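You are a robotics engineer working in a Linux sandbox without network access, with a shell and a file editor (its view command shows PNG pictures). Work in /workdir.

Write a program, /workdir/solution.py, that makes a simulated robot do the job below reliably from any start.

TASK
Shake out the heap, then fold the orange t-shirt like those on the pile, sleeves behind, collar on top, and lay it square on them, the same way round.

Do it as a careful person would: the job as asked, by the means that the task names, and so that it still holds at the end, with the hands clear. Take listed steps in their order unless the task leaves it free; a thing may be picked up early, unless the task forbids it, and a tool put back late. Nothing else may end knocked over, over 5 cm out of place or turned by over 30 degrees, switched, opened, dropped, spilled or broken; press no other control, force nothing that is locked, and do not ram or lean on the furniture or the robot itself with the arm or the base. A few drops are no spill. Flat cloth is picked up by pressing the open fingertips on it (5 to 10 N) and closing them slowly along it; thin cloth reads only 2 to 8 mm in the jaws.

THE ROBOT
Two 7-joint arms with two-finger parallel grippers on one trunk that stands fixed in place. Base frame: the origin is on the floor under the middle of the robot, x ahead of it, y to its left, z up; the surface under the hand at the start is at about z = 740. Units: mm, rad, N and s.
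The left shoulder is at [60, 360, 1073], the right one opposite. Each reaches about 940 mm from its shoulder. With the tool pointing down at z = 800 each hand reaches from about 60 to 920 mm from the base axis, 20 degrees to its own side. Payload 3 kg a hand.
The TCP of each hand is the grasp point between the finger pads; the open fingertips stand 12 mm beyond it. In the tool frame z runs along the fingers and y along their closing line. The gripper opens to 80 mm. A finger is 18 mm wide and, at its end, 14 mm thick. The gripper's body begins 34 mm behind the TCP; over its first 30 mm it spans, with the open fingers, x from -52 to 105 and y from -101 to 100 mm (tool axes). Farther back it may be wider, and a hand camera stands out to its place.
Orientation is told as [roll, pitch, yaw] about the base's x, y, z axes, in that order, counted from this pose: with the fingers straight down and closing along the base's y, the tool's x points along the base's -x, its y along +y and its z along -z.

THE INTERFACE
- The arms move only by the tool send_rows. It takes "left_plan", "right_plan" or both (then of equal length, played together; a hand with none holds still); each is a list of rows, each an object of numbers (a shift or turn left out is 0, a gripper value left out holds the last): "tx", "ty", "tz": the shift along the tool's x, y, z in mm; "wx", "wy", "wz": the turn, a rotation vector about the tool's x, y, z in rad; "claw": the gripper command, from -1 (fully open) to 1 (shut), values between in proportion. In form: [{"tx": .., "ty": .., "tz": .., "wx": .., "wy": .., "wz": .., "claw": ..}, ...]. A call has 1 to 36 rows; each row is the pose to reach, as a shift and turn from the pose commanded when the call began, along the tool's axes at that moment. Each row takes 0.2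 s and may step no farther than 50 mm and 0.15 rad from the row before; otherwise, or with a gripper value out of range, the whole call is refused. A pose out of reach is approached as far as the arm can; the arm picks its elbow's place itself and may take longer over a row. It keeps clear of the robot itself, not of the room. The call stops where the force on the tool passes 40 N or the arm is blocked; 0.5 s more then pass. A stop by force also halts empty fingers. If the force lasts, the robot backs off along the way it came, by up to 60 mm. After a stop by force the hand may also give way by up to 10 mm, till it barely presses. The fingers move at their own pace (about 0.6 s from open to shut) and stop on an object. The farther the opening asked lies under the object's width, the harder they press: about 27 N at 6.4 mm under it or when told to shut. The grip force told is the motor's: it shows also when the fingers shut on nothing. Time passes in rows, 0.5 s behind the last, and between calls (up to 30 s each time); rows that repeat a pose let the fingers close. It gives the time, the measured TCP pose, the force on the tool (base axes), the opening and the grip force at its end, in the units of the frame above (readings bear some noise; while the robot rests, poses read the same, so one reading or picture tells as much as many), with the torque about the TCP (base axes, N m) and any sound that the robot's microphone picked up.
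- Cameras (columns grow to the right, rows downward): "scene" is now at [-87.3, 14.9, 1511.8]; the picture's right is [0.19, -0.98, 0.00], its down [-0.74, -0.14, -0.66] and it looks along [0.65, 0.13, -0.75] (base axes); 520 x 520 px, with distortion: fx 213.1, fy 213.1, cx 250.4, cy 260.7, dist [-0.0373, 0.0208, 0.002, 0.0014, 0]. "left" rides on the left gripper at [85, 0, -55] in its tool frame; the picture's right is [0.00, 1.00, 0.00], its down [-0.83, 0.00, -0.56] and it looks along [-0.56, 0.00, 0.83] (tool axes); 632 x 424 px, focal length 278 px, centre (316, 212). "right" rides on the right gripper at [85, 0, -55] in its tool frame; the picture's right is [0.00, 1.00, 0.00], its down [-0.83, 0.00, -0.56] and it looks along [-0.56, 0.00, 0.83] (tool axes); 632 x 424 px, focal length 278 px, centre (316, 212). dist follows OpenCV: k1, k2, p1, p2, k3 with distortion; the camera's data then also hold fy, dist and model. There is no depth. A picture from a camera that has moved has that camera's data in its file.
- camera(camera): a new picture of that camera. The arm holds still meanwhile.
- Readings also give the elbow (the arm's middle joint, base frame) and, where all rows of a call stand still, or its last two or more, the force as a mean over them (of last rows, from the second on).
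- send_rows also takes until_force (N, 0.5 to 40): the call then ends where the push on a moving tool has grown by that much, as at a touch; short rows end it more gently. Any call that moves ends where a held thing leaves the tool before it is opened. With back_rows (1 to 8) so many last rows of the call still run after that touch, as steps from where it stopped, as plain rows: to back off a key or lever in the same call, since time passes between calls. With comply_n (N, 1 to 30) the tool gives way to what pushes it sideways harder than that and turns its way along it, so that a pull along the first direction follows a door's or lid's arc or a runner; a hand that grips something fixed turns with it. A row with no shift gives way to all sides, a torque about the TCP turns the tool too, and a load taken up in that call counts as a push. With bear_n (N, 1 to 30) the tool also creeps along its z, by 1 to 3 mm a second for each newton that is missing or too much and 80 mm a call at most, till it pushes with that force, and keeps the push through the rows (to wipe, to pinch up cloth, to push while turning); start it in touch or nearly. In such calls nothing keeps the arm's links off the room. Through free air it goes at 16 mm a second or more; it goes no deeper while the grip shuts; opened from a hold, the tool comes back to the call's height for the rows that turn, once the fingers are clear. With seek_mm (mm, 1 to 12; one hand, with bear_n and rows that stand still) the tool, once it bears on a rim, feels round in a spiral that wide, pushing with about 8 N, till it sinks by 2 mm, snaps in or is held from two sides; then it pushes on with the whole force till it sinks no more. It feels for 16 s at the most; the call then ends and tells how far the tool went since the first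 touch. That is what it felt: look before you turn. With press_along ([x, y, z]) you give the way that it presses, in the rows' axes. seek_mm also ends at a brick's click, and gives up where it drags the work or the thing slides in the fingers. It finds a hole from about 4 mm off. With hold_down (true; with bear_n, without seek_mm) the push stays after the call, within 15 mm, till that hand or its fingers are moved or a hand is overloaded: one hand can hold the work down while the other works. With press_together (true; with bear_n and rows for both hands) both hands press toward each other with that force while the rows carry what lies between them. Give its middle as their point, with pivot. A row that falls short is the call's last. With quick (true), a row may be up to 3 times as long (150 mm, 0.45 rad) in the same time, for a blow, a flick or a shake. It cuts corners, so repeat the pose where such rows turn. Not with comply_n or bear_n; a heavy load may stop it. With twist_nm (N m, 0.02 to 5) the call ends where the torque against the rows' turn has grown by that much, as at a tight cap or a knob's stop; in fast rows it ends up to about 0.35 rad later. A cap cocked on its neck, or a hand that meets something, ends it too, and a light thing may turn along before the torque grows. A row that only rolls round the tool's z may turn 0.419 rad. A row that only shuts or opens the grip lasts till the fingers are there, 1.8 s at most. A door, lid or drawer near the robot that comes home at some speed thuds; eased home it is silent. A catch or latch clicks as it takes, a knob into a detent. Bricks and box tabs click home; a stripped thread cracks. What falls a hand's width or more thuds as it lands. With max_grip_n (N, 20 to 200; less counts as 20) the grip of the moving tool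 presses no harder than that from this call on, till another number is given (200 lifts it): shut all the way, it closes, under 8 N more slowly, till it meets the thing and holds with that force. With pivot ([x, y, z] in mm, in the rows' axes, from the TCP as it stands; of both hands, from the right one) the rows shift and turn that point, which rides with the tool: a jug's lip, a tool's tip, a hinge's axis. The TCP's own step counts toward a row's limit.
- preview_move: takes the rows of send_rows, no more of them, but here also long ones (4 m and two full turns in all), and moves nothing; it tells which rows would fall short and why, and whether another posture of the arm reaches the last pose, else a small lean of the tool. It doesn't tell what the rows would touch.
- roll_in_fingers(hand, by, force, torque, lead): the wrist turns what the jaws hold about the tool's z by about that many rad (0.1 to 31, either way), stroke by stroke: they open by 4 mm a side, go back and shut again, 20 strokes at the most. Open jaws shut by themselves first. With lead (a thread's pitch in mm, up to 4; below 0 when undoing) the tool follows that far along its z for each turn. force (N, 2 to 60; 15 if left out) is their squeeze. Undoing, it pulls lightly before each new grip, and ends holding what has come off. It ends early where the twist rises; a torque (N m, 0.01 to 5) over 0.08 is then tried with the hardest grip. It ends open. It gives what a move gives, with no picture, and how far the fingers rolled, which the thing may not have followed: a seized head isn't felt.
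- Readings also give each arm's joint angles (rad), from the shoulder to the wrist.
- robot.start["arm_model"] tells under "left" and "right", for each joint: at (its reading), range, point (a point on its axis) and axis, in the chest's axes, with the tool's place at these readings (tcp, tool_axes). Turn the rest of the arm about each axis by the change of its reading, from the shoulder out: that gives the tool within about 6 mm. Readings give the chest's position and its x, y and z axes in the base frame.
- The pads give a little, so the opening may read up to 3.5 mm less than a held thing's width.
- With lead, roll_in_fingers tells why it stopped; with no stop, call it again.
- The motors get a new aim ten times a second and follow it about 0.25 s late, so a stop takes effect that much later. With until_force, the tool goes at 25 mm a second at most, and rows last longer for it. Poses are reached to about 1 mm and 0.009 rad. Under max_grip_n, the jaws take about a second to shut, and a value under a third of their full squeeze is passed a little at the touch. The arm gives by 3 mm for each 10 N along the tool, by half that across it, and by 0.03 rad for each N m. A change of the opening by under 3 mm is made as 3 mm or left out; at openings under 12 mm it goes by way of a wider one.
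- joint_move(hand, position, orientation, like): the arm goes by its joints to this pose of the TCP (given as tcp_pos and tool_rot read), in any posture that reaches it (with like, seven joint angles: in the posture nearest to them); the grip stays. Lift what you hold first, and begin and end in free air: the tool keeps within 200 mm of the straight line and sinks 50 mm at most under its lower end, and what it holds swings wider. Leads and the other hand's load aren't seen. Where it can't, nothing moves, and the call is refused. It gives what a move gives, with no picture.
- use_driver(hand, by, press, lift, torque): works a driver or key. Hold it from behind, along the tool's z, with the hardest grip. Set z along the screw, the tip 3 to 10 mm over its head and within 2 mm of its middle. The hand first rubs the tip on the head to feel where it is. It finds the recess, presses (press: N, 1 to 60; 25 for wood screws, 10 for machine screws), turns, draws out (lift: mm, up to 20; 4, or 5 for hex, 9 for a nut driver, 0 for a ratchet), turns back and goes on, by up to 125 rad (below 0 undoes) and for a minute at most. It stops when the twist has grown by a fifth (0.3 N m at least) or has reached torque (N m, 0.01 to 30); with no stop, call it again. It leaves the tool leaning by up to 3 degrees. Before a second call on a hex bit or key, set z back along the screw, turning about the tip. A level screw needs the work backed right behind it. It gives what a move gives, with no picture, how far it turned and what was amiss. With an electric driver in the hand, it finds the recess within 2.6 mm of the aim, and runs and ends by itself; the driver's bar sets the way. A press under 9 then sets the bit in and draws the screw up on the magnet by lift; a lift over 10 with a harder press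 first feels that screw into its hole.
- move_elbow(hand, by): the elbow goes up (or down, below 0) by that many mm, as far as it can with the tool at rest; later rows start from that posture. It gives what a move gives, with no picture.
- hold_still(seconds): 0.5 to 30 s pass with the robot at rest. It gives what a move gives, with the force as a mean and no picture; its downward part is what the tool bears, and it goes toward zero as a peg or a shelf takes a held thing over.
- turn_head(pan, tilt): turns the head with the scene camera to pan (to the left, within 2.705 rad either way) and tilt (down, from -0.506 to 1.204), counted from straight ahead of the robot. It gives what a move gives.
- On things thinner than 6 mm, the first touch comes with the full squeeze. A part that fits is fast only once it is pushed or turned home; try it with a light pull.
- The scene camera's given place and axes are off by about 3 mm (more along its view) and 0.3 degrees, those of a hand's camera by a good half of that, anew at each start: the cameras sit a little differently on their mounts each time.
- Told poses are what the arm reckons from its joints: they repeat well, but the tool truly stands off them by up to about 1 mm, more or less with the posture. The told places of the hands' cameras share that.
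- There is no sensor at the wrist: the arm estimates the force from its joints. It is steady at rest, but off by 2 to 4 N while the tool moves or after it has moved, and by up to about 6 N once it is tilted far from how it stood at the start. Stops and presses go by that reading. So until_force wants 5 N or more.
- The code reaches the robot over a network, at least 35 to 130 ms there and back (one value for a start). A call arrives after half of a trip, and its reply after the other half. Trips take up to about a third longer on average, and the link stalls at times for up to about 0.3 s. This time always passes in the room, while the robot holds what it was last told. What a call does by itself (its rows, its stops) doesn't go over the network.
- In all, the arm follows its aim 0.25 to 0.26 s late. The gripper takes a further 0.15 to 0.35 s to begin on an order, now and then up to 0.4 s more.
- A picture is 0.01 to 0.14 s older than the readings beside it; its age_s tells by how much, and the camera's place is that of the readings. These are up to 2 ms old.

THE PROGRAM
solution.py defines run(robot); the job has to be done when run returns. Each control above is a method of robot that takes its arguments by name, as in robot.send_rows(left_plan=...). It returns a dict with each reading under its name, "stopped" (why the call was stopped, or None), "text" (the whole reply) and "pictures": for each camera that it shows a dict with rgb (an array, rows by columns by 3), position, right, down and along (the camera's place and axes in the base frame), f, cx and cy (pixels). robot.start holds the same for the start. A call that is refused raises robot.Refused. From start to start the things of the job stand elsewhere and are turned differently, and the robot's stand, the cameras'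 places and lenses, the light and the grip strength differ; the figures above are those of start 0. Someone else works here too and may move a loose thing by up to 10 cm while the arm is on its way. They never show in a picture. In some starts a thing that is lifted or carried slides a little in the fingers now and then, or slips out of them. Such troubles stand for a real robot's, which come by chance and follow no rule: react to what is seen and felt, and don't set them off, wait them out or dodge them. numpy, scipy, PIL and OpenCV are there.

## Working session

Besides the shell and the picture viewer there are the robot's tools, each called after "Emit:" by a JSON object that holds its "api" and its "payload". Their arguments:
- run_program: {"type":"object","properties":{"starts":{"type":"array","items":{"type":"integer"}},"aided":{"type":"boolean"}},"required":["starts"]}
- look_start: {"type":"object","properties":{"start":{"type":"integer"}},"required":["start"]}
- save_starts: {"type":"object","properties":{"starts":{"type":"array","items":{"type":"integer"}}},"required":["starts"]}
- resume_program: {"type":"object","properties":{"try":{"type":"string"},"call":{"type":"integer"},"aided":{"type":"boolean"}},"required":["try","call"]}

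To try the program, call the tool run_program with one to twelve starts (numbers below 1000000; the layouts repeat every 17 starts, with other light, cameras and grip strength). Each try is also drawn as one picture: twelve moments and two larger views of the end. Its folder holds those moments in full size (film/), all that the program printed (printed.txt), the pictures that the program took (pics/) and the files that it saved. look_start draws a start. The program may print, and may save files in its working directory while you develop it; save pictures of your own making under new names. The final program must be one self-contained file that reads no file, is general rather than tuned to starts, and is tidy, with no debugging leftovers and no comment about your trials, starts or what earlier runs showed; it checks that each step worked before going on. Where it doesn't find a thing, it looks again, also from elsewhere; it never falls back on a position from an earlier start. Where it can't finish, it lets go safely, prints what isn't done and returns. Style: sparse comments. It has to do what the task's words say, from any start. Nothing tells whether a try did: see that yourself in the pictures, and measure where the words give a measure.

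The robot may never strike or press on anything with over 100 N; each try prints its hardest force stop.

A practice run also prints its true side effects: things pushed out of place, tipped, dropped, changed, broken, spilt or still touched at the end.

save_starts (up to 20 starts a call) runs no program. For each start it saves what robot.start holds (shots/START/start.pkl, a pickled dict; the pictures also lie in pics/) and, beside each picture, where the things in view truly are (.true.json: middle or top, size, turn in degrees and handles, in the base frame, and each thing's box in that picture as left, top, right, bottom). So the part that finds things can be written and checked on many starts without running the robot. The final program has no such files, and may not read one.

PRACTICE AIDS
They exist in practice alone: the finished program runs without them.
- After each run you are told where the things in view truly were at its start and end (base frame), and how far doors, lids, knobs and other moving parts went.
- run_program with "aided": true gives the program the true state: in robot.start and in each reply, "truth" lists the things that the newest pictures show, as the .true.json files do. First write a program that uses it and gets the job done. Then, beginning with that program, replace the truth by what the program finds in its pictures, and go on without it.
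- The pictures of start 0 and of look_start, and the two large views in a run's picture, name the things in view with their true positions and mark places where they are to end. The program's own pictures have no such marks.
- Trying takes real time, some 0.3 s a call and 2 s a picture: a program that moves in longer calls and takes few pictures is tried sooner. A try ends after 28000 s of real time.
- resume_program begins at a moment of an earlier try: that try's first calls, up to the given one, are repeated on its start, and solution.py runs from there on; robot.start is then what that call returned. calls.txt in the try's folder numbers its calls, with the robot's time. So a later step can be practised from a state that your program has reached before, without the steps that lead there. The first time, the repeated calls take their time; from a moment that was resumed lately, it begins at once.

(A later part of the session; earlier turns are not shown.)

```bash
cd /workdir; cat src/a_head.py src/b_vision.py
```

```text
"""Shake out a heaped T-shirt, fold it like those on the pile and lay it on them."""
import contextlib
import functools
import itertools
import math
from typing import NamedTuple

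import cv2
import numpy as np
from scipy import ndimage
from scipy.spatial.transform import Rotation

HANDS = ("left", "right")
SIDE = {"left": 1, "right": -1}
TABLE = 740.0
QUARTER = math.pi / 2

# The garment lying flat: width of the body, and length from the hem to the collar's tips.
BODY, LENGTH = 320.0, 422.0


class Setback(Exception):
    """A step did not work; the job can go on from a new look."""


class OutOfReach(Setback):
    """No grip was found for a step; nothing has been moved."""


class Lost(Setback):
    """The shirt is not to be seen beside the pile."""


def unit(angle):
    return np.array([math.cos(angle), math.sin(angle)])


def heading(v):
    return math.atan2(v[1], v[0])


def wrap(angle, period=2 * math.pi):
    return (angle + period / 2) % period - period / 2


class Frame(NamedTuple):
    """Axes on the table: u runs along the angle, v to its left."""
    origin: np.ndarray
    angle: float

    @property
    def axes(self):
        return np.array([unit(self.angle), unit(self.angle + QUARTER)])

    def at(self, u, v=0.0):
        return self.origin + np.stack(np.broadcast_arrays(u, v), -1) @ self.axes

    def local(self, points):
        return (points - self.origin) @ self.axes.T


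# ---------------------------------------------------------------- seeing

CELL = 2.0
CORNER = np.array([150.0, -650.0])
GRID = CORNER + CELL * np.stack(np.mgrid[:550, :800], -1)
ORANGE = np.array([0.56, -0.5])  # log(red / green), log(blue / green)


def sample(layer, points):
    index = np.rint((np.asarray(points) - CORNER) / CELL).astype(int)
    return layer[np.clip(index[..., 0], 0, layer.shape[0] - 1), np.clip(index[..., 1], 0, layer.shape[1] - 1)]


def disc(radius):
    size = 2 * round(radius / CELL) + 1
    return cv2.getStructuringElement(cv2.MORPH_ELLIPSE, (size, size))


def morph(mask, operation, radius):
    return cv2.morphologyEx(mask.astype(np.uint8), operation, disc(radius)) > 0


def blobs(mask, least_area):
    labels, count = ndimage.label(mask)
    areas = np.bincount(labels.ravel(), minlength=count + 1)[1:] * CELL ** 2
    return [labels == k + 1 for k in np.argsort(-areas) if areas[k] >= least_area]


def hull_mask(points):
    cells = np.rint((points - CORNER) / CELL).astype(np.int32)[:, ::-1]
    return cv2.fillConvexPoly(np.zeros(GRID.shape[:2], np.uint8), cv2.convexHull(cells.copy()), 1) > 0


def distance_from(mask):
    """Distance from a region, negative inside it."""
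    outside, inside = (cv2.distanceTransform(m.astype(np.uint8), cv2.DIST_L2, 5) for m in (~mask, mask))
    return CELL * (outside - inside)


def is_orange(tint):
    red, blue = tint[..., 0], tint[..., 1]
    return (red > 0.39) & (blue < -0.2) & (blue > -0.3 - 1.1 * red)


def colours(picture):
    """Per pixel: the tint, with the camera's colour cast taken out, and the brightness of blue."""
    rgb = cv2.GaussianBlur(picture["rgb"].astype(np.float32), (0, 0), 0.8)
    level = np.log(rgb + 3)
    tint = level[..., [0, 2]] - level[..., [1]]
    cloth = is_orange(tint)
    if cloth.sum() > 500:
        tint -= np.clip(np.median(tint[cloth], 0) - ORANGE, -0.13, 0.13)
    return np.dstack([tint, rgb[..., 2]])


def newly_covered(before, after):
    """The pixels of a fixed camera that showed bare table and now show cloth."""
    old = colours(before)
    bare = old[..., 0] - old[..., 1] < -0.22
    return int(ndimage.binary_opening(bare & is_orange(colours(after)), np.ones((2, 2))).sum())


class View:
    """A hand camera's picture, seen from above on a level plane at height z."""

    def __init__(self, picture, z, opened=True):
        self.picture, self.z = picture, z
        self.eye = np.asarray(picture["position"], float)
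        rays = np.dstack([GRID, np.full(GRID.shape[:2], z)]) - self.eye
        depth = np.maximum(rays @ picture["along"], 1e-3)
        a, b = rays @ picture["right"] / depth, rays @ picture["down"] / depth
        column, row = picture["cx"] + picture["f"] * a, picture["cy"] + picture["f"] * b
        rows, columns = picture["rgb"].shape[:2]
        fingers = (b > 0.25) & (np.abs(a) > 0.32) & (np.abs(a) < 0.32 + 1.2 * b) & opened
        self.seen = (column > 1) & (column < columns - 2) & (row > 1) & (row < rows - 2) & ~fingers
        layers = cv2.remap(colours(picture), column.astype(np.float32), row.astype(np.float32), cv2.INTER_LINEAR)
        self.tint, self.blue = layers[..., :2], layers[..., 2]
        self.warmth = self.tint[..., 0] - self.tint[..., 1]
        sure = morph(self.seen & is_orange(self.tint), cv2.MORPH_OPEN, 2)
        self.cloth = sure | (morph(sure, cv2.MORPH_DILATE, 4) & self.seen & (self.warmth > 0.35))
        self.filled = ndimage.binary_fill_holes(self.cloth)

    def cast(self, points, z):
        """Where points at height z appear on this view's plane."""
        return self.eye[:2] + (points - self.eye[:2]) * (self.eye[2] - self.z) / (self.eye[2] - z)

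    def pale(self):
        if not self.cloth.any():
            return self.cloth
        return self.seen & (self.blue > 2.0 * np.median(self.blue[self.cloth])) & (self.warmth > -0.2) & ~self.cloth

    def motifs(self):
        """Frames of the pale prints that lie wholly on orange cloth; u is across the print's longer side."""
        found = []
        for blob in blobs(morph(self.pale() & self.filled, cv2.MORPH_CLOSE, 8), 3000):
            points = GRID[blob]
            spread, axes = np.linalg.eigh(np.cov(points.T))
            if spread[1] < 50 ** 2 and 1.3 < spread[1] / spread[0] < 5:
                found.append(Frame(points.mean(0), heading(axes[:, 0])))
        return found

    def table(self, probe):
        """The connected surface that has the colour prevailing in the probe region."""
        bare = self.seen & ~self.filled
        if not (bare & probe).any():
            return np.zeros_like(bare)
        usual = np.median(self.tint[bare & probe], 0)
        alike = np.linalg.norm(cv2.GaussianBlur(self.tint.copy(), (0, 0), 1.5) - usual, axis=-1) < 0.19
        return morph(bare & alike, cv2.MORPH_OPEN, 6)


def nearest(frames, point, limit):
    close = [frame for frame in frames if np.linalg.norm(frame.origin - point) < limit]
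    return min(close, key=lambda frame: np.linalg.norm(frame.origin - point), default=None)


def extents(points, stations, half=4.0):
    """Least and greatest v of local points in bands around the stations on u; nan where there are none."""
    out = np.full((len(stations), 2), np.nan)
    for k, u in enumerate(stations):
        band = points[np.abs(points[:, 0] - u) <= half, 1]
        if len(band):
            out[k] = band.min() - CELL / 2, band.max() + CELL / 2
    return out[:, 0], out[:, 1]


class Pile(NamedTuple):
    """The stack of folded shirts; the frame is at its middle and u points to the collar."""
    frame: Frame
    width: float
    length: float
    top: float
    motif: float

    def corners(self, margin=0.0):
        u, v = self.length / 2 + margin, self.width / 2 + margin
        return self.frame.at(np.array([u, u, -u, -u]), np.array([v, -v, -v, v]))

    def silhouette(self, view, margin):
        return hull_mask(np.vstack([view.cast(self.corners(margin), z) for z in (TABLE, self.top)]))


def folded_shirt(picture, motif, top):
    """The folded shirt round a print, from a picture taken above it; None if there is no such shape."""
    rim = View(picture, top - 16)
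    blob = next((b for b in blobs(rim.filled, 15000) if sample(b, motif.origin)), None)
    if blob is None:
        return None
    steps = np.arange(0.0, 220.0)

    def reach(u, v, du, dv):
        inside = sample(blob, motif.at(np.asarray(u)[..., None] + du * steps, np.asarray(v)[..., None] + dv * steps))
        return np.where(inside.all(-1), steps[-1], inside.argmin(-1))

    lanes = np.linspace(-60, 60, 13)
    ahead, behind = reach(0.0, lanes, 1, 0), reach(0.0, lanes, -1, 0)
    if np.median(behind) > np.median(ahead):
        return folded_shirt(picture, motif._replace(angle=wrap(motif.angle + math.pi)), top)
    front, back = np.percentile(ahead, 85) + 4, np.median(behind)
    left, right = (np.percentile(reach(np.linspace(-40, 100, 15), 0.0, 0, s), 40) for s in (1, -1))
    width, length = min(left + right, 2 * min(left, right) + 10) + 4, front + back
    if not (0.45 * BODY < width < 0.75 * BODY and 0.4 * LENGTH < length < 0.65 * LENGTH):
        return None
    return Pile(Frame(motif.at((front - back) / 2), motif.angle), width, length, top, (back - front) / 2)


def height_by_parallax(first, second):
    """The height of a point, from (view, place on its plane) in two views."""
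    (a, p), (b, q) = first, second
    slope_a, slope_b = (p - a.eye[:2]) / (a.z - a.eye[2]), (q - b.eye[:2]) / (b.z - b.eye[2])
    gap = (p - slope_a * a.z) - (q - slope_b * b.z)
    return float(-gap @ (slope_a - slope_b) / np.sum((slope_a - slope_b) ** 2))


class Shape:
    """The outline of the loose shirt."""

    def __init__(self, mask, view):
        self.mask = mask
        self.points = GRID[mask & ~morph(mask, cv2.MORPH_ERODE, 2)]
        self.centre = GRID[mask].mean(0)
        self.printed = (view.pale() & mask).sum() * CELL ** 2 > 1200
        hull = cv2.convexHull(self.points.astype(np.float32))
        self.tips = cv2.approxPolyDP(hull, 5, True)[:, 0].astype(float)

    def inset(self, tip, depth):
        """The point about that deep in the cloth behind a tip."""
        cloth = GRID[self.mask]
        near = cloth[np.linalg.norm(cloth - tip, axis=1) < 1.6 * depth].mean(0)
        return tip + depth * (near - tip) / np.linalg.norm(near - tip)

    def edge(self, frame, lanes):
        """How far the cloth reaches along u, in lanes that lie to the left of the frame's u axis by that much."""
        return extents(frame.local(self.points)[:, ::-1], lanes)[1]

    def hems(self):
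        """Frames at the straight edges of the body's width between square corners, the best first; u points out."""
        found = []
        for angle in np.radians(np.arange(-180, 180, 2)):
            frame = Frame(self.centre, angle)
            frame = Frame(frame.at(frame.local(self.points)[:, 0].max()), angle)
            reach = self.sides(frame, [-40, -65, -90, -115])
            width, middle = np.mean(reach[1] + reach[-1]), np.mean(reach[1] - reach[-1]) / 2
            if not 0.82 * BODY < width < 1.08 * BODY:
                continue
            edge = self.edge(frame, middle + np.linspace(-0.42, 0.42, 10) * width)
            flaws = np.abs(np.r_[edge - np.median(edge), reach[1] - middle - width / 2, reach[-1] + middle - width / 2])
            if np.all(flaws < 20):
                found.append((flaws.mean() + 0.1 * abs(width - BODY), Frame(frame.at(np.median(edge), middle), angle)))
        return [frame for _, frame in sorted(found, key=lambda hem: hem[0])]

    def corners(self, frame, inset):
        """The points that far inside the two corners of the edge at the frame."""
        lanes = [s * (reach[0] - inset) for s, reach in self.sides(frame, [-35]).items()]
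        return frame.at(self.edge(frame, lanes) - inset, lanes)

    def sides(self, frame, stations):
        """How far the cloth reaches to the left (key 1) and to the right (key -1) of the frame's u axis."""
        low, high = extents(frame.local(self.points), stations)
        return {1: high, -1: -low}

    def ends(self, frame):
        """Least and greatest u near the frame's axis."""
        low, high = extents(frame.local(self.points)[:, ::-1], np.linspace(-65, 65, 11))
        if np.isnan(high).sum() > 5:
            raise Setback("the shirt is not where it was left")
        return np.nanpercentile(low, 15), np.nanmedian(high)

    def aligned(self, frame, depth, side=0, half=0.0):
        """The frame, set on the end that u points to and on the middle line of the cloth behind it.

        With a side, that line is taken to run half a width from this side's edge.
        """
        stations = np.linspace(-25, -depth, 12)
        frame = Frame(frame.at(0.0, frame.local(self.centre)[1]), frame.angle)
        for _ in range(3):
            frame = Frame(frame.at(self.ends(frame)[1]), frame.angle)
            reach = self.sides(frame, stations)
            line = side * (reach[side] - half) if side else (reach[1] - reach[-1]) / 2
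            good = np.isfinite(line)
            if good.sum() < 7:
                raise Setback("the shirt has lost its shape")
            slope, offset = np.polyfit(stations[good], line[good], 1)
            frame = Frame(frame.at(0.0, offset), frame.angle + math.atan(slope))
        return frame
```

```bash
cd /workdir; cat src/c_arms.py src/d_plan.py
```

```text
# ---------------------------------------------------------------- moving

DOWN = np.diag([-1.0, 1.0, -1.0])
SHOULDER = {"left": np.array([60.0, 360.0, 1073.0]), "right": np.array([60.0, -360.0, 1073.0])}
SPAN, LEAST_SPAN = 718.0, 320.0
CAMERA = np.array([85.0, 0.0, -55.0])
CAMERA_TILT = 0.594
TOUCH = TABLE + 15


def pose(point, z, yaw=0.0, pitch=0.0, roll=0.0):
    """A pose is x, y, z, yaw, pitch, roll. Pitch leans the hand without tilting the fingers' closing line."""
    return np.array([point[0], point[1], z, yaw, pitch, roll])


def placed(old, point=None, z=None):
    return np.r_[old[:2] if point is None else point, old[2] if z is None else z, old[3:]]


def rotation(p):
    return Rotation.from_euler("xyz", p[[5, 4, 3]]).as_matrix() @ DOWN


def spare_reach(hand, p):
    fingers = rotation(p)[:, 2]
    wrist = p[:3] - 207 * fingers - SHOULDER[hand]
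    along = wrist @ fingers
    return SPAN - math.hypot(math.sqrt(wrist @ wrist - along ** 2) - 88, along)


def distance(hand, point):
    return np.linalg.norm(point[:2] - SHOULDER[hand][:2])


def leaned(hand, p):
    """The pose, leaned towards the shoulder as far as it takes to reach it."""
    home = unit(heading(SHOULDER[hand][:2] - p[:2]) - p[3])
    for lean in np.arange(0, 0.55, 0.02):
        tried = p + lean * np.array([0, 0, 0, 0, home[0], -home[1]])
        if spare_reach(hand, tried) >= (0 if lean == 0 else 6):
            break
    return tried


def stretch(legs, step):
    """Poses from start to goal for each hand, equally many, and near enough to each other to be rows."""
    count = max(1, *(math.ceil(np.linalg.norm((b - a)[:3]) / step) for a, b in legs.values()))
    while True:
        tracks = {hand: [a] + [leaned(hand, p) for p in np.linspace(a, b, count + 1)[1:]] for hand, (a, b) in legs.items()}
        turn = max(np.linalg.norm(np.diff(track, axis=0)[:, 3:], axis=1).max() for track in tracks.values())
        if turn < 0.128 or count > 100:
            return {hand: track[1:] for hand, track in tracks.items()}
        count = max(count + 1, int(count * turn / 0.14))


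REST = {"left": pose((480, 300), 1060), "right": pose((440, -340), 1080)}


class Arms:
    """Moves by ways: for each hand a list of poses, all lists of one length."""

    def __init__(self, robot):
        self.robot, self.now = robot, dict(robot.start)
        self.wall = math.inf

    def call(self, control, **arguments):
        try:
            reply = getattr(self.robot, control)(**arguments)
        except self.robot.Refused as refusal:
            raise Setback(f"{control} was refused: {refusal}") from None
        self.now.update(reply)
        return reply

    def pose(self, hand):
        return np.r_[self.now[hand + "_tcp_pos"], self.now[hand + "_tool_rot"][::-1]]

    def width(self, hand):
        return self.now[hand + "_width"]

    def holds(self, hand):
        return 0.8 < self.width(hand) < 14

    def picture(self, hand):
        return self.call("camera", camera=hand)["pictures"][hand]

    def plans(self, tracks, openings=None):
        plans = {}
        for hand, track in tracks.items():
            here = self.pose(hand)
            axes = rotation(here)
            rows = plans[hand + "_plan"] = []
            for k, p in enumerate(track):
                values = np.r_[(p[:3] - here[:3]) @ axes, Rotation.from_matrix(axes.T @ rotation(p)).as_rotvec()]
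                rows.append(dict(zip(("tx", "ty", "tz", "wx", "wy", "wz"), map(float, values))))
                if openings is not None:
                    rows[-1]["claw"] = float(1 - openings[k] / 40)
        return plans

    def tracks(self, ways, step):
        tracks = {hand: [self.pose(hand)] for hand in ways}
        for goals in zip(*ways.values()):
            legs = {hand: (tracks[hand][-1], leaned(hand, goal)) for hand, goal in zip(ways, goals)}
            for hand, poses in stretch(legs, step).items():
                tracks[hand] += poses
        return {hand: track[1:] for hand, track in tracks.items()}

    def fits(self, ways):
        rows = self.plans({hand: [leaned(hand, p) for p in way] for hand, way in ways.items()})
        try:
            return "fall short" not in self.robot.preview_move(**rows)["text"]
        except self.robot.Refused:
            return False

    def play(self, tracks, openings=None, **options):
        return self.call("send_rows", **self.plans(tracks, openings), **options)["stopped"]

    def go(self, ways, opening=None, step=44.0, until_force=None):
        """Follow the ways; with until_force, return whether a touch ended them."""
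        tracks = self.tracks(ways, step)
        options = {"until_force": until_force} if until_force else {}
        while any(tracks.values()):
            rows = 6 if self.mind_elbow() else 36
            part = {hand: track[:rows] for hand, track in tracks.items()}
            tracks = {hand: track[rows:] for hand, track in tracks.items()}
            stopped = self.play(part, None if opening is None else [opening] * rows, **options)
            if stopped and until_force:
                return True
            if stopped:
                raise Setback(stopped)
            if any(np.linalg.norm(self.pose(hand)[:3] - track[-1][:3]) > 20 for hand, track in part.items()):
                raise Setback("a hand fell short of its goal")
        return False

    def bear(self, hands, force, opening, rows=3):
        self.play({hand: [self.pose(hand)] * rows for hand in hands}, [opening] * rows, bear_n=force)

    def set_opening(self, hands, opening):
        self.play({hand: [self.pose(hand)] for hand in hands}, [opening])

    def mind_elbow(self):
        """Raise the left elbow if it has swung out towards the wall, and return whether it had."""
        swung = self.now["left_elbow"][1] > self.wall - 160 and abs(self.now["left_joint angles"][2]) > 0.15
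        if swung:
            self.call("move_elbow", hand="left", by=200)
        return swung

    def straighten(self, hand):
        """Undo the sideways creep of the elbow; the hand has to be in free air."""
        joints, here = self.now[hand + "_joint angles"], self.pose(hand)
        if abs(joints[2]) > 0.15:
            turn = -SIDE[hand] * heading(here[:2] - SHOULDER[hand][:2])
            like = [turn, joints[1], 0.0, joints[3], 0.0, joints[5], turn + SIDE[hand] * here[3]]
            self.call("joint_move", hand=hand, position=here[:3].tolist(), orientation=here[:2:-1].tolist(),
                      like=[float(angle) for angle in like])

# ---------------------------------------------------------------- planning

# The underside of a hand in its tool frame: fingertips, palm, the box behind it and the camera's stalk.
UNDERSIDE = np.array([(x, s * y, z) for s in (1, -1) for x, y, z in (
    (9, 32, 12), (-9, 32, 12), (0, 0, 12), (20, 100, -34), (-20, 100, -34), (31, 65, -34), (-31, 65, -34),
    (31, 30, -34), (-52, 22, -40), (72, 25, -43), (107, 25, -43))], float)

# For folding the left (1) and the right (-1) side: how the hand on the sleeve leans to pass under the other arm.
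SLEEVE_PITCH = {1: -0.15, -1: -0.3}
# Where along the shirt a sleeve may be pinched, counted from the hem, and at what cost.
SLEEVE_STATIONS = {-325: 0.0, -345: 0.2, -305: 0.2, -288: 0.8}


def underside(p):
    return p[:3] + UNDERSIDE @ rotation(p).T


def apart(poses):
    """Whether there is room between the hands."""
    if len(poses) < 2:
        return True
    line = unit(heading(poses["left"] - poses["right"]))
    return (underside(poses["left"])[:, :2] @ line).min() > (underside(poses["right"])[:, :2] @ line).max() + 12


def lattice(us, vs):
    return np.stack(np.meshgrid(us, vs), -1).reshape(-1, 2).astype(float)


class Grip(NamedTuple):
    """Where a hand comes down, and how it shifts while it closes so as not to drag the cloth."""
    pose: np.ndarray
    shift: np.ndarray
    cost: float

    @property
    def closed(self):
        return placed(self.pose, self.pose[:2] + self.shift)


class Room:
    """What is known of the table: its free surface, its near edge and the pile."""

    def __init__(self, hands):
        middle = np.mean(hands, 0)[:2]
        self.probe = np.all(np.abs(GRID - middle) < (130, 280), -1)
        self.free = np.zeros(GRID.shape[:2], bool)
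        self.edge = self.wall = self.pile = self.from_things = self.from_pile = None

    def note(self, view):
        surface = np.logical_or.reduce([view.table(self.probe | self.free), *blobs(view.filled, 8000)])
        seen = morph(view.seen, cv2.MORPH_ERODE, 8)
        self.free[seen] = morph(surface, cv2.MORPH_CLOSE, 10)[seen]
        if self.pile:
            self.set_pile(self.pile)

    def find_edges(self):
        top = blobs(self.free, 50000)
        if not top:
            raise Setback("no table in sight")
        lanes = top[0][:, self.probe.any(0)]
        self.edge = float(CORNER[0] + CELL * np.median(lanes.argmax(0)[lanes.any(0)]))
        self.wall = float(np.percentile(GRID[top[0]][:, 1], 99.5))

    def set_pile(self, pile):
        self.pile = pile
        self.from_pile = distance_from(hull_mask(pile.corners(4)))
        things = ~self.free & (GRID[..., 0] > self.edge + 12) & (self.from_pile > 25)
        self.from_things = distance_from(morph(things, cv2.MORPH_OPEN, 6))

    def space(self, points):
        return np.minimum(sample(self.from_things, points), sample(self.from_pile, points))

    def clearance(self, p, shifts=np.zeros(2)):
        """The room round a hand at the pose, or at the pose shifted to many places."""
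        points, heights = underside(p)[:, :2] + shifts[..., None, :], underside(p)[:, 2]
        pile = np.maximum(sample(self.from_pile, points), 3 * (heights - self.pile.top))
        table = 3 * (heights[UNDERSIDE[:, 2] < 0].min() - TABLE)
        return np.minimum(np.minimum(sample(self.from_things, points), pile).min(-1), table)

    def grips(self, hand, point, yaw, pitch=0.0, outward=(0.0, 0.0), opening=0.0, z=TOUCH, twist=1.6):
        """The ways to pinch at a point that are in reach and clear of everything, nearest to the wish first."""
        if point[0] < self.edge + 15 or distance(hand, point) < LEAST_SPAN:
            return []
        found = []
        turns = np.linspace(-twist, twist, 2 * math.ceil(twist / 0.27) + 1)
        for turn, lean in itertools.product(turns, (0, -0.15, -0.3, -0.42, 0.15, 0.3, 0.42)):
            p = pose(point, z, yaw + turn, lean)
            spare, clearance = spare_reach(hand, p), self.clearance(p)
            if -3.0 < SIDE[hand] * p[3] < 1.9 and spare >= 0 and clearance >= 9:
                closing = unit(p[3] + QUARTER)
                cost = (1.6 * abs(turn) / twist + 2.5 * abs(lean - pitch)
                        + 0.06 * max(0, 20 - clearance) + 0.02 * max(0, 25 - spare))
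                found.append(Grip(p, -(opening / 2 - 1) * (closing @ outward) * closing, cost))
        return sorted(found, key=lambda grip: grip.cost)

    def layout(self):
        """Where to lay the shirt, hem far and collar near, with room for the hands; the frame is at the hem."""
        cloth = np.vstack([lattice(range(-420, 11, 43), range(-160, 161, 40)),
                           lattice((-360, -325, -290), (-230, -195, 195, 230))])
        near = max(self.edge, 310)
        hems = lattice(np.arange(near + LENGTH - 90, near + LENGTH + 140, 5), np.arange(-200, 330, 5))
        best = []
        for angle in (0.0, 0.1, -0.1):
            axes = Frame(np.zeros(2), angle)

            def room(u, v, pitch):
                on_table = (hems + axes.at(u, v))[:, 0] > self.edge + 30
                return np.where(on_table, self.clearance(pose(axes.at(u, v), TOUCH, angle, pitch), hems), -40)

            gaps = [self.space(hems[:, None] + axes.at(*cloth.T)).min(1)]
            for side, pitch in SLEEVE_PITCH.items():
                gaps.append(room(-27, side * 155, -0.15))
                gaps.append(np.max([room(u, side * 185, pitch) - 20 * cost for u, cost in SLEEVE_STATIONS.items()], 0))
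            reach = np.max([np.linalg.norm(hems + axes.at(u, SIDE[hand] * v) - SHOULDER[hand][:2], axis=1)
                            for hand in HANDS for u, v in ((-18, 65), (-325, -200))], 0)
            overhang = np.maximum(0, near + 20 - (hems[:, 0] - LENGTH) + 150 * abs(angle))
            score = (np.minimum(np.min(gaps, 0), 26) - 0.15 * overhang - 0.1 * np.maximum(0, reach - 750)
                     - 0.4 * np.maximum(0, reach - 805) - 3 * np.maximum(0, reach - 830)
                     - 50 * abs(angle) - 0.02 * np.abs(hems[:, 1]))
            best.append((score.max(), Frame(hems[score.argmax()], angle)))
        return max(best, key=lambda option: option[0])[1]

    def landing(self):
        """A frame for the middle of the folded shirt: in both hands' reach, and as nearly abreast of the pile as can be."""
        pile = self.pile
        offsets = lattice(range(-200, 201, 10), range(-560, -289, 10))
        places, axes = pile.frame.at(*offsets.T), Frame(np.zeros(2), np.clip(pile.frame.angle, -0.3, 0.15))
        taken = places[:, None] + axes.at(*np.vstack([lattice((-115, -40, 40, 115), (-95, 0, 95)),
                                                      lattice((-92,), (-170, 170))]).T)
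        gap = np.minimum(self.space(taken).min(1), taken[:, :-2, 0].min(1) - max(self.edge, 310))
        reach = np.max([np.linalg.norm(places + axes.at(102, SIDE[hand] * 63) - SHOULDER[hand][:2], axis=1)
                        for hand in HANDS], 0)
        cost = (np.abs(offsets[:, 0]) * np.exp((offsets[:, 1] + 290) / 250) - 0.05 * offsets[:, 1]
                + 3 * np.maximum(0, 25 - gap) + 0.2 * np.maximum(0, reach - 800) + 3 * np.maximum(0, reach - 850))
        return Frame(places[cost.argmin()], axes.angle)
```

```bash
cd /workdir; cat src/e_job.py
```

```text
# ---------------------------------------------------------------- the job

SURVEY = ((470, 320), (760, 320), (760, 50), (470, 50))
HEM_INSET = 22.0


def other(hand):
    return HANDS[1 - HANDS.index(hand)]


def by_hand(steps):
    return {hand: [step[hand] for step in steps] for hand in steps[0]}


def shared(points):
    """Two points, given to the hands so that neither has to reach far."""
    return min((dict(zip(HANDS, pair)) for pair in (points, points[::-1])),
               key=lambda share: sum(distance(hand, point) ** 4 for hand, point in share.items()))


def under_other_arm(hand, poses):
    if other(hand) not in poses:
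        return False
    offset = poses[hand] - poses[other(hand)]
    return offset[0] < -120 and SIDE[hand] * offset[1] < 150


def approach(poses, hover):
    """A hand that has to pass under the other arm comes in low, from its own side."""
    ways = {}
    for hand, goal in poses.items():
        via = placed(goal, z=hover + 120)
        if under_other_arm(hand, poses):
            via = placed(goal, (goal[0], poses[other(hand)][1] + SIDE[hand] * 230), hover + 50)
        ways[hand] = [via, placed(goal, z=hover)]
    return ways


def arc(start, target, z, points):
    """The way of a pinched edge up and over to the target."""
    travel = target - start[:2]
    return [placed(start, start[:2] + travel * (s / 2 + (1 - math.cos(math.pi * s)) / 4),
                   start[2] + s * (z - start[2]) + (0.37 * np.linalg.norm(travel) + 24) * math.sin(math.pi * s))
            for s in np.linspace(0, 1, points + 1)[1:]]


def vantage(point, height):
    """A pose of the left hand that shows the point in the part of the picture that the fingers leave free."""
    for pitch in np.arange(0.35, -0.3, -0.05):
        p = pose(point, TABLE + height, 0.0, pitch)
        p[0] -= height * math.tan(CAMERA_TILT - pitch - 0.2)
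        p[:3] -= rotation(p) @ CAMERA
        if spare_reach("left", p) > 8:
            break
    return p


class Job:
    def __init__(self, robot):
        self.arms = Arms(robot)
        self.room = Room([self.arms.pose(hand) for hand in HANDS])
        self.spot = np.mean(SURVEY, 0)
        self.view = self.scene = None
        self.last_held, self.failed = [], []
        self.to_do = "finding the shirt and the pile"

    def do(self):
        self.survey()
        for _ in range(6):
            try:
                self.to_do = "shaking out, folding and stacking the shirt"
                frame = self.shake_out()
                self.to_do = "folding and stacking the shirt"
                frame = self.fold_sides(frame)
                frame = self.fold_in_half(frame)
                self.to_do = "laying the shirt square on the pile"
                self.stack(frame)
                self.to_do = None
                return
            except Setback as why:
                print("starting over:", why)
                self.let_go()

    # -------- looking

    def look(self, point, height, z):
        y = np.clip(point[1], -40, self.arms.wall - 160)
        self.arms.go({"left": [vantage((point[0], y), height)], "right": [REST["right"]]}, opening=80)
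        return View(self.arms.picture("left"), z)

    def survey(self):
        views = [self.look(point, 480, TABLE + 4) for point in SURVEY]
        for view in views:
            self.room.note(view)
        self.room.find_edges()
        self.arms.wall = self.room.wall
        self.find_pile(views)

    def find_pile(self, views):
        """The pile is a print on a folded shirt that lies well above the table."""
        guess = TABLE + 35
        views = [View(view.picture, guess) for view in views]
        known = self.room.pile
        sightings = [(view, motif.origin) for view in views for motif in view.motifs()
                     if known is None or np.linalg.norm(motif.origin - known.frame.origin) < 190]
        for _, point in sightings:
            close = self.look(point, 400, guess)
            motif = nearest(close.motifs(), point, 50)
            if motif is None:
                continue
            first = max((s for s in sightings if np.linalg.norm(s[1] - point) < 50),
                        key=lambda s: np.linalg.norm(s[0].eye - close.eye))
            if np.linalg.norm(first[0].eye[:2] - close.eye[:2]) < 120:
                aside = self.look(point - (0, 180), 400, guess)
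                first = aside, (nearest(aside.motifs(), point, 50) or motif).origin
            height = height_by_parallax(first, (close, motif.origin))
            if TABLE + 20 < height < TABLE + 160 and self.measure_pile(close, motif.origin, height + 6):
                return
        if known is None:
            raise Setback("no pile of folded shirts in sight")

    def measure_pile(self, view, near, top):
        motif = nearest(View(view.picture, top - 6).motifs(), near, 30)
        pile = motif and folded_shirt(view.picture, motif, top)
        if pile:
            self.room.set_pile(pile)
        return pile

    def pile_has_moved(self, view):
        pile = self.room.pile
        footprint = hull_mask(view.cast(pile.corners(-12), pile.top - 16)) & view.seen
        return footprint.sum() > 2000 and (~view.pale() & ~view.filled)[footprint].mean() > 0.04

    def outline(self, view):
        found = blobs(morph(view.filled & ~self.room.pile.silhouette(view, 5), cv2.MORPH_OPEN, 6), 7000)
        return Shape(found[0], view) if found else None

    def shirt(self, z=TABLE + 4):
        """The outline, at that height, of the shirt on the table; it is looked at anew once it has been touched."""
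        if self.view is None:
            self.view = next(filter(None, map(self.view_of_shirt, (self.spot, *SURVEY))), None)
            self.scene = self.arms.picture("scene")
        shape = self.view and self.outline(View(self.view.picture, z))
        if shape is None:
            raise Lost("the shirt is not on the table")
        return shape

    def view_of_shirt(self, spot):
        found = None
        for height in (520, 540, 580):
            view = self.look(spot, height, TABLE + 4)
            if self.pile_has_moved(view):
                self.survey()
                view = self.look(spot, height, TABLE + 4)
            self.room.note(view)
            shape = self.outline(view)
            if shape is None:
                break
            found, self.spot = view, (shape.points.min(0) + shape.points.max(0)) / 2
            whole = not (morph(shape.mask, cv2.MORPH_DILATE, 10) & ~view.seen).any()
            if whole and np.linalg.norm(self.spot - spot) < 70:
                break
            spot = self.spot
        return found

    # -------- pinching and letting go

    def choose(self, options, hover, then=lambda grips: {}):
        """The best grips, one for each hand, that the arms can take and carry on with, with room between them."""
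        def cost(pair):
            return sum(grip.cost + sum(np.all(np.abs(grip.pose - old) < (25, 25, 25, 0.3, 0.1, 0.1)) for old in self.failed)
                       for grip in pair)

        pairs = sorted(itertools.product(*(found[:40] for found in options.values())), key=cost)
        for pair in pairs[:16] + pairs[16:400:7]:
            grips = dict(zip(options, pair))
            poses, later = {hand: grip.pose for hand, grip in grips.items()}, then(grips)
            ways = {hand: [placed(p, z=p[2] + 15 * under_other_arm(hand, poses))
                           for p in way + [poses[hand]] + later.get(hand, [])]
                    for hand, way in approach(poses, hover).items()}
            if apart(poses) and self.arms.fits(ways):
                return grips
        raise OutOfReach("the shirt cannot be reached where it lies")

    def rest(self):
        self.arms.go({hand: [REST[hand]] for hand in HANDS}, opening=80)
        for hand in HANDS:
            self.arms.straighten(hand)

    def pinch(self, grips, hover, opening, force=7.0):
        arms = self.arms
        self.view = None
        self.last_held = [grip.pose[:2] for grip in grips.values()]
        self.failed += [grip.pose for grip in grips.values()]
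        arms.go(approach({hand: grip.pose for hand, grip in grips.items()}, hover), opening)
        if newly_covered(self.scene, arms.picture("scene")) > 60:
            raise Setback("something has been moved")
        arms.go({hand: [placed(grip.pose, z=grip.pose[2] + 35)] for hand, grip in grips.items()}, step=25)
        arms.go({hand: [placed(grip.pose, z=grip.pose[2] + 5)] for hand, grip in grips.items()}, until_force=force + 2)
        arms.bear(grips, force, opening)
        shares = np.linspace(0, 1, 7)[1:]
        arms.play({hand: [placed(arms.pose(hand), arms.pose(hand)[:2] + s * grip.shift) for s in shares]
                   for hand, grip in grips.items()}, opening * (1 - shares), bear_n=force, max_grip_n=60)
        arms.bear(grips, force, 0)
        self.check_hold(grips)

    def check_hold(self, hands):
        for hand in hands:
            if not self.arms.holds(hand):
                raise Setback(f"no cloth in the {hand} hand")

    def carry(self, ways, **options):
        self.arms.go(ways, opening=0, **options)
        self.check_hold(ways)

    def succeeds(self, step):
        """Do the step; if it fails, let go."""
        try:
            step()
        except Setback as why:
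            print("trying again:", why)
            self.let_go()
            return False
        return True

    def release(self, hands, opening, sweeps=None):
        arms = self.arms
        self.last_held, self.failed = [arms.pose(hand)[:2] for hand in hands], []
        arms.set_opening(hands, opening)
        ends = {hand: arms.pose(hand) + np.r_[sweeps[hand] if sweeps else (0, 0), 3, 0, 0, 0] for hand in hands}
        arms.go({hand: [end, placed(end, z=max(end[2] + 60, TABLE + 110))] for hand, end in ends.items()})
        self.withdraw()

    def withdraw(self):
        """Back to rest; a hand under the other arm leaves first, and sideways."""
        now = {hand: self.arms.pose(hand) for hand in HANDS}
        ways = approach(now, 0)
        self.arms.go({hand: [placed(now[hand], ways[hand][0][:2], max(now[hand][2], TABLE + 200))]
                      for hand in HANDS}, opening=80)
        self.rest()

    def let_go(self):
        """Put down whatever is held, and clear the hands away."""
        arms = self.arms
        self.view = None
        holding = [hand for hand in HANDS if arms.holds(hand) and arms.pose(hand)[2] > TABLE + 220]
        if holding:
            arms.set_opening([other(holding[0])], 45)
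            with contextlib.suppress(Setback):
                return self.trail(holding[0])
        arms.set_opening(HANDS, 45)
        for hand, height in zip(sorted(HANDS, key=lambda hand: -arms.pose(hand)[0]), (230, 110)):
            with contextlib.suppress(Setback):
                arms.go({hand: [placed(arms.pose(hand), z=max(arms.pose(hand)[2], TABLE + height))]})
        self.withdraw()

    # -------- shaking out

    def airing_places(self):
        """Frames on the free table: to hold the shirt up over, and for the far end of a loose lay."""
        hem = self.room.layout()
        near = max(self.room.edge, 310)
        return (Frame(hem.at(x - hem.origin[0]), hem.angle)
                for x in (np.clip(near + 130, 450, 600), min(hem.origin[0] - 30, near + 350)))

    def shake_out(self):
        by_hem = False
        for _ in range(12):
            was_by_hem, by_hem = by_hem, False
            try:
                shape = self.shirt()
                hems = shape.hems()
                spread = hems and abs(hems[0].angle) < 0.6
                if spread and not shape.printed and self.lies_ready(shape, shape.aligned(hems[0], 230)):
                    return shape.aligned(hems[0], 230)
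                fresh = [frame for frame in hems if not self.held_before(shape.corners(frame, HEM_INSET)).all()]
                try:
                    if spread and shape.printed and was_by_hem:
                        self.turn_over(shape, hems[0])
                    elif fresh and not was_by_hem:
                        self.spread_by_hem(shape, fresh[0])
                        by_hem = True
                    else:
                        self.spread_by_tips(shape)
                except OutOfReach:
                    self.fetch(shape)
            except Lost:
                self.fetch_from_pile()
            except Setback as why:
                print("trying again:", why)
                self.let_go()
        raise Setback("the shirt would not lie flat")

    def held_before(self, points):
        return np.array([any(np.linalg.norm(point - old) < 80 for old in self.last_held) for point in points])

    def on_table(self, frame, stations, margin):
        nearest_x = np.minimum(frame.at(stations, 200)[:, 0], frame.at(stations, -200)[:, 0])
        return stations[nearest_x > self.room.edge + margin]

    def lies_ready(self, shape, frame):
        """The body has its full width and length, both sleeves are out, and there is room for the hands."""
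        body = shape.sides(frame, np.linspace(-30, -220, 8))
        sleeves = shape.sides(frame, self.on_table(frame, np.linspace(-280, -340, 4), 10))
        collar = shape.ends(frame)[0]
        return (all(np.all(np.abs(body[s] - BODY / 2) < 12) for s in (1, -1))
                and np.all(np.abs(shape.edge(frame, np.linspace(-130, 130, 7))) < 18)
                and all(len(sleeves[s]) and np.median(sleeves[s]) > BODY / 2 + 12 for s in (1, -1))
                and (collar < 22 - LENGTH or frame.at(collar)[0] < self.room.edge + 12)
                and all(all(self.side_grips(shape, frame, s).values()) for s in (1, -1))
                and all(self.hem_grips(frame, (-18, -18), (66, -66)).values()))

    def take_up(self, points, opening, hover):
        """Pinch two points, one for each hand, and hang the shirt from them high over the table."""
        line = wrap(heading(points["left"] - points["right"]) - QUARTER)
        start, span = (points["left"] + points["right"]) / 2, min(np.linalg.norm(points["left"] - points["right"]), 480)
        air, _ = self.airing_places()

        def holding(grips, frame, u, z, gap):
            twist = {hand: np.clip(grips[hand].pose[3] - line + SIDE[hand] * QUARTER, -0.3, 0.3) for hand in HANDS}
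            return {hand: pose(frame.at(u, SIDE[hand] * gap / 2), TABLE + z,
                               frame.angle - SIDE[hand] * QUARTER + twist[hand]) for hand in HANDS}

        def lifting(grips):
            frames = [(Frame(start + s * (air.origin - start), line + t * (air.angle - line)), z)
                      for s, t, z in ((0.3, 0.5, 190), (0.7, 1, 320), (1, 1, 515))]
            return by_hand([{hand: placed(grips[hand].pose, z=TABLE + 70) for hand in HANDS}]
                           + [holding(grips, frame, 0, z, span) for frame, z in frames])

        options = {hand: self.room.grips(hand, points[hand], line - SIDE[hand] * QUARTER) for hand in HANDS}
< truncated lines 333-365 >
...ther(own): sleeve})
        raise OutOfReach("neither side of the shirt is in reach")

    def spread_loosely(self, points):
        """Hang the cloth from two points and lay it out, its free end away from the robot."""
        both, air, gap = self.take_up(points, 45, TABLE + 150)
        gap = self.shake(both, air, gap, 410)
        _, frame = self.airing_places()
        narrow = min(gap, 380)
        self.arms.go(by_hand([both(frame, 70, 360, gap), both(frame, 70, 290, gap),
                              both(frame, -190, 90, (gap + narrow) / 2), both(frame, -280, 55, narrow)]))
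        self.spot = frame.at(-150)
        self.release(HANDS, 40)

    def spread_by_hem(self, shape, hem):
        """Hang the shirt from the corners of its hem and draw it out flat, collar near and hem far."""
        frame = self.room.layout()
        both, air, gap = self.take_up(shared(shape.corners(hem, HEM_INSET)), 35, TABLE + 130)
        gap = self.shake(both, air, gap + 3, BODY - 2 * HEM_INSET)
        self.carry(by_hand([both(frame, -480, 470, gap)]))
        self.arms.go(by_hand([both(frame, -450, 390, gap), both(frame, -94, 60, gap), both(frame, -22, 25, gap)]))
        self.spot = frame.at(-205)
        self.release(HANDS, 40)

    def fetch(self, shape):
        """With one hand, draw the shirt out onto the free table."""
        tips = sorted(shape.tips, key=lambda tip: -np.linalg.norm(tip - shape.centre))
        for point in [shape.inset(tip, 30) for tip in tips] + [shape.centre]:
            for hand in sorted(HANDS, key=lambda hand: distance(hand, point)):
                with contextlib.suppress(OutOfReach):
                    return self.drag_out(hand, point, TOUCH)
        raise Setback("the shirt is out of reach")

    def fetch_from_pile(self):
        pile = self.room.pile
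        self.drag_out("left", pile.frame.at(-40), pile.top + 25)

    def drag_out(self, hand, point, z):
        grips = self.choose({hand: self.room.grips(hand, point, -SIDE[hand] * QUARTER, z=z)}, z + 150)
        self.rest()
        self.pinch(grips, z + 150, 45)
        self.carry({hand: [placed(self.arms.pose(hand), z=z + 250)]})
        self.trail(hand)

    def trail(self, hand):
        """Lay what hangs from one hand across the free table, the held end on that hand's side."""
        air, _ = self.airing_places()
        self.arms.go({other(hand): [REST[other(hand)]]})
        self.arms.go({hand: [pose(air.at(20, SIDE[hand] * v), TABLE + z, -SIDE[hand] * 1.2)
                             for v, z in ((0, 540), (-140, 540), (-140, 440), (100, 150), (170, 55))]})
        self.spot = air.at(20)
        self.release([hand], 40)
        self.last_held = []

    # -------- folding

    def side_grips(self, shape, frame, side):
        """The hem's corner goes to the hand of that side, and the sleeve to the other one."""
        def grips(hand, u, v, pitch, twist):
            point = frame.at(u, side * v)
            on_table = np.isfinite(v) and point[0] > self.room.edge + 24
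            return self.room.grips(hand, point, frame.angle, pitch, side * frame.axes[1], 32, twist=twist) if on_table else []

        own = HANDS[side < 0]
        on_sleeve = []
        for (u, cost), tip in zip(SLEEVE_STATIONS.items(), shape.sides(frame, list(SLEEVE_STATIONS))[side]):
            for shift, more in ((0, 0.0), (15, 0.1), (-12, 0.3)):
                v = np.minimum(tip - 10, tip / 2 + 70 + shift)
                on_sleeve += [grip._replace(cost=grip.cost + cost + more)
                              for grip in grips(other(own), u, v, SLEEVE_PITCH[side], 0.54)]
        cheapest = {}
        for grip in sorted(on_sleeve, key=lambda grip: grip.cost):
            cheapest.setdefault(tuple(grip.pose[3:]), grip)
        return {own: grips(own, -27, shape.sides(frame, [-27])[side][0] - 8, -0.15, 0.8), other(own): list(cheapest.values())}

    def hem_grips(self, frame, depths, lanes):
        return {hand: self.room.grips(hand, point, frame.angle - SIDE[hand] * QUARTER, -0.3, frame.axes[0], 32, twist=0.4)
                for hand, point in zip(HANDS, frame.at(np.array(depths), np.array(lanes)))}

    def fold(self, options, crease, z, points):
        """Carry the pinched edge over the crease, whose u axis points at that edge; a failure is only told."""
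        def askew(grip):
            return abs(math.cos(grip.pose[3] - crease.angle))

        def target(grip):
            u, v = crease.local(grip.closed[:2])
            return crease.at(16 * askew(grip) - u, v)

        def ways(grips):
            return {hand: arc(grip.closed, target(grip), z[hand], points) for hand, grip in grips.items()}

        def carry_over():
            self.pinch(grips, TABLE + 110, 32)
            for part in (slice(2), slice(2, None)):
                self.carry({hand: way[part] for hand, way in ways(grips).items()})

        grips = self.choose(options, TABLE + 110, ways)
        if not self.succeeds(carry_over):
            return False
        self.release(grips, 28, {hand: -30 * (1 - askew(grip)) * crease.axes[0] for hand, grip in grips.items()})
        return True

    def fold_sides(self, frame):
        """Each side is folded to the pile's width, with the opposite edge as the guide."""
        half = self.room.pile.width / 2 - 1
        for side, depth, sleeve_z in ((1, 220, TABLE + 31), (-1, 360, TABLE + 44)):
            own = HANDS[side < 0]
            guide = np.nanmean(self.shirt().sides(frame, np.linspace(-25, -depth, 12))[-side])
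            for attempt in range(4):
                shape = self.shirt()
                frame = shape.aligned(frame, depth, -side, guide)
                excess = shape.sides(frame, self.on_table(frame, np.linspace(-35, -365, 18), 10))[side] - half
                if excess.max() < 15 and excess.min() > -20:
                    break
                options = self.side_grips(shape, frame, side)
                options = {hand: options[hand] for hand, out in ((own, excess[0]), (other(own), excess[-6:].max()))
                           if out > 30}
                if attempt == 3 or not options or not excess.min() > -20:
                    raise Setback("a side did not fold straight")
                crease = Frame(frame.at(0.0, side * (half + 7)), frame.angle + side * QUARTER)
                self.fold(options, crease, {own: TABLE + 26, other(own): sleeve_z}, 10)
        return frame

    def fold_in_half(self, frame):
        """Bring the hem up behind the collar; the frame returned is at the new fold."""
        for attempt in range(3):
            shape = self.shirt(TABLE + 20)
            frame = shape.aligned(frame, 310)
            collar = shape.ends(frame)[0]
            if collar > -320:
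                break
            length = LENGTH if frame.at(collar)[0] < self.room.edge + 16 else 3 - collar
            lanes = np.fmax(64, [reach[0] - 24 for reach in shape.sides(frame, [-30]).values()]) * (1, -1)
            options = self.hem_grips(frame, np.fmin(shape.edge(frame, lanes), 0) - 18 - 7 * attempt, lanes)
            crease = Frame(frame.at(self.room.pile.length + 2 - length), frame.angle)
            if self.fold(options, crease, dict.fromkeys(HANDS, TABLE + 38), 16):
                self.spot = crease.at(-self.room.pile.length / 2)
                return crease
        raise Setback("the shirt did not fold in half")

    # -------- stacking

    def stack(self, frame):
        """Turn the folded shirt face up beside the pile and draw it onto the pile; draw it off again if it lies askew."""
        frame = self.turn_face_up(frame)
        aim, balance = np.zeros(2), 105.0
        for limit in (16, 18, 22, 22):
            self.check_pile()
            pile = self.room.pile
            shirt = self.folded(frame)
            motif, area = self.print_on(self.view.picture, shirt.frame.origin, TABLE + 26)
            if abs(shirt.frame.local(motif.origin)[1]) > 18 or abs(wrap(motif.angle - shirt.frame.angle, math.pi)) > 0.2:
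                raise Setback("the front is not in the middle of the folded shirt")
            if not self.draw(shirt, 1, balance, Frame(pile.frame.at(*aim), pile.frame.angle), pile.top):
                continue
            self.press()
            lies, overhang = self.on_pile(shirt, motif, area)
            offset, skew = pile.frame.local(lies.frame.origin), lies.frame.angle - pile.frame.angle
            if max(overhang - 4, np.abs(pile.frame.local(lies.corners()) - pile.frame.local(pile.corners())).max()) < limit:
                return
            aim, balance = aim - 0.7 * offset, balance - 80 * skew
            landing = self.room.landing()
            if not self.draw(lies, -1, balance, landing, TABLE):
                break
            frame = Frame(landing.origin, landing.angle + math.pi)
        raise Setback("the shirt does not lie square on the pile")

    def check_pile(self):
        pile = self.room.pile
        if not self.measure_pile(self.look(pile.frame.origin, 400, pile.top), pile.frame.at(pile.motif), pile.top):
            self.survey()

    def folded(self, frame):
        """The folded shirt on the table, given roughly the frame at its fold."""
        pile = self.room.pile
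        shape = self.shirt(TABLE + 14)
        frame = shape.aligned(frame, 150)
        length = -shape.ends(frame)[0]
        if frame.at(-length)[0] < self.room.edge + 12:
            length = pile.length
        reach = np.array([*shape.sides(frame, self.on_table(frame, np.linspace(-20, -170, 8), 10)).values()])
        if not (np.all(np.abs(reach - pile.width / 2) < 17) and abs(length - pile.length) < 22):
            raise Setback("the folded shirt is not of the pile's size")
        middle = Frame(frame.at(-length / 2), wrap(frame.angle + math.pi))
        return Pile(middle, 2 * float(np.median(reach)), length, TABLE, 0.0)

    def print_on(self, picture, near, z):
        view = View(picture, z)
        motif = nearest(view.motifs(), near, 90)
        if motif is None:
            raise Setback("the front of the folded shirt does not show")
        return motif, (view.pale() & view.filled & (np.linalg.norm(GRID - motif.origin, axis=-1) < 85)).sum()

    def turn_face_up(self, frame):
        """Hang the folded shirt from both ends of its fold and lay it down the other way; return the frame at the fold."""
        def both(place, u, z):
            return {hand: pose(place.at(u, SIDE[hand] * 63), TABLE + z, place.angle - SIDE[hand] * QUARTER, -0.15)
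                    for hand in HANDS}

        for attempt in range(3):
            shirt = self.folded(frame)
            frame = Frame(shirt.frame.at(-shirt.length / 2), wrap(shirt.frame.angle + math.pi))
            grips = self.choose({hand: self.room.grips(hand, p[:2], p[3], p[4], frame.axes[0], 40, TOUCH + 4, 0.25)
                                 for hand, p in both(frame, -18 - 5 * attempt, 0).items()}, TABLE + 110)
            if self.succeeds(lambda: (self.pinch(grips, TABLE + 110, 40, 10), self.carry(by_hand([both(frame, -48, 70)])))):
                break
        else:
            raise Setback("the folded shirt could not be picked up")
        landing = self.room.landing()
        self.carry(by_hand([both(frame, -95, 160), both(frame, -125, 262)]))
        self.carry(by_hand([both(landing, 102, 262)]))
        self.carry(by_hand([both(landing, u, z) for u, z in ((95, 208), (35, 153), (-45, 78), (-92, 26))]), step=30)
        self.spot = landing.origin
        self.release(HANDS, 36)
        return Frame(landing.origin, landing.angle + math.pi)

    def draw(self, shirt, side, balance, target, level):
        """Draw the shirt by one side edge, pinched that far from the fold, to a target at that level.

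        It trails and never hangs free, which would open it. The hand ends leaned back, clear of the wall.
        """
        u, high = balance - shirt.length / 2, max(shirt.top, level) + 73
        point = shirt.frame.at(u, side * (shirt.width / 2 - 18))
        options = self.room.grips("left", point, shirt.frame.angle, 0.0, side * shirt.frame.axes[1], 40, shirt.top + 21, 0.25)
        grips = self.choose({"left": options}, shirt.top + 110)
        steer = -0.45 * (target.local(point)[0] - u) * math.exp((150 - abs(target.local(point)[1])) / 300)
        end = pose(target.at(u, side * (shirt.width / 2 - 53)), level + 80, target.angle, roll=0.6 * side)
        end[1] -= max(0.0, underside(end)[:, 1].max() - self.room.wall)
        way = [pose(target.at(u + steer, side * -160), high, target.angle), pose(target.at(u, side * -30), high, target.angle), end]

        def pull():
            self.pinch(grips, shirt.top + 110, 40, 11)
            self.carry({"left": [placed(grips["left"].closed, z=shirt.top + 70)]})
            self.carry({"left": way}, step=20)

        if not self.succeeds(pull):
            return False
        self.arms.set_opening(["left"], 45)
        self.arms.go({"left": [placed(end, z=end[2] + 60), pose(target.at(u, -30), end[2] + 90, target.angle)]})
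        self.spot, self.failed = target.origin, []
        return True

    def press(self):
        """Flatten the shirt on the pile with the open fingertips."""
        arms, pile = self.arms, self.room.pile
        yaw = min(pile.frame.angle + QUARTER, 1.75)
        for u, v in ((-48, -58), (-48, 0), (-48, 58), (35, 58), (35, 0), (35, -58)):
            here, there = arms.pose("left"), pose(pile.frame.at(u, v), pile.top + 70, yaw)
            arms.go({"left": [placed(here, z=max(here[2], there[2])), there, placed(there, z=pile.top + 34)]}, opening=80)
            arms.bear(["left"], 15, 80, 7)
        arms.go({"left": [placed(arms.pose("left"), z=pile.top + 180)]})

    def on_pile(self, shirt, motif, area):
        """Where the shirt lies on the pile, told by its print, and how far any cloth stands out over the pile's edges."""
        pile = self.room.pile
        view = self.look(pile.frame.origin, 400, pile.top + 10)
        self.scene = self.arms.picture("scene")
        seen, seen_area = self.print_on(view.picture, pile.frame.origin, pile.top + 24)
        blob = next((blob for blob in blobs(morph(view.filled, cv2.MORPH_OPEN, 4), 15000) if sample(blob, seen.origin)), None)
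        if blob is None or seen_area < 0.8 * area:
            raise Setback("the shirt is crumpled")
        angle = shirt.frame.angle + wrap(seen.angle - motif.angle, math.pi)
        origin = Frame(seen.origin, angle).at(*-shirt.frame.local(motif.origin))
        overhang = (np.abs(pile.frame.local(GRID[blob])) - (pile.length / 2, pile.width / 2)).max()
        return shirt._replace(frame=Frame(origin, angle), top=pile.top), overhang


def run(robot):
    job = Job(robot)
    try:
        job.do()
    except Setback as why:
        print("giving up:", why)
    try:
        job.let_go() if job.to_do else job.rest()
    except Setback as why:
        print("the hands could not be cleared:", why)
    print(f"not done: {job.to_do}" if job.to_do else "done")
```

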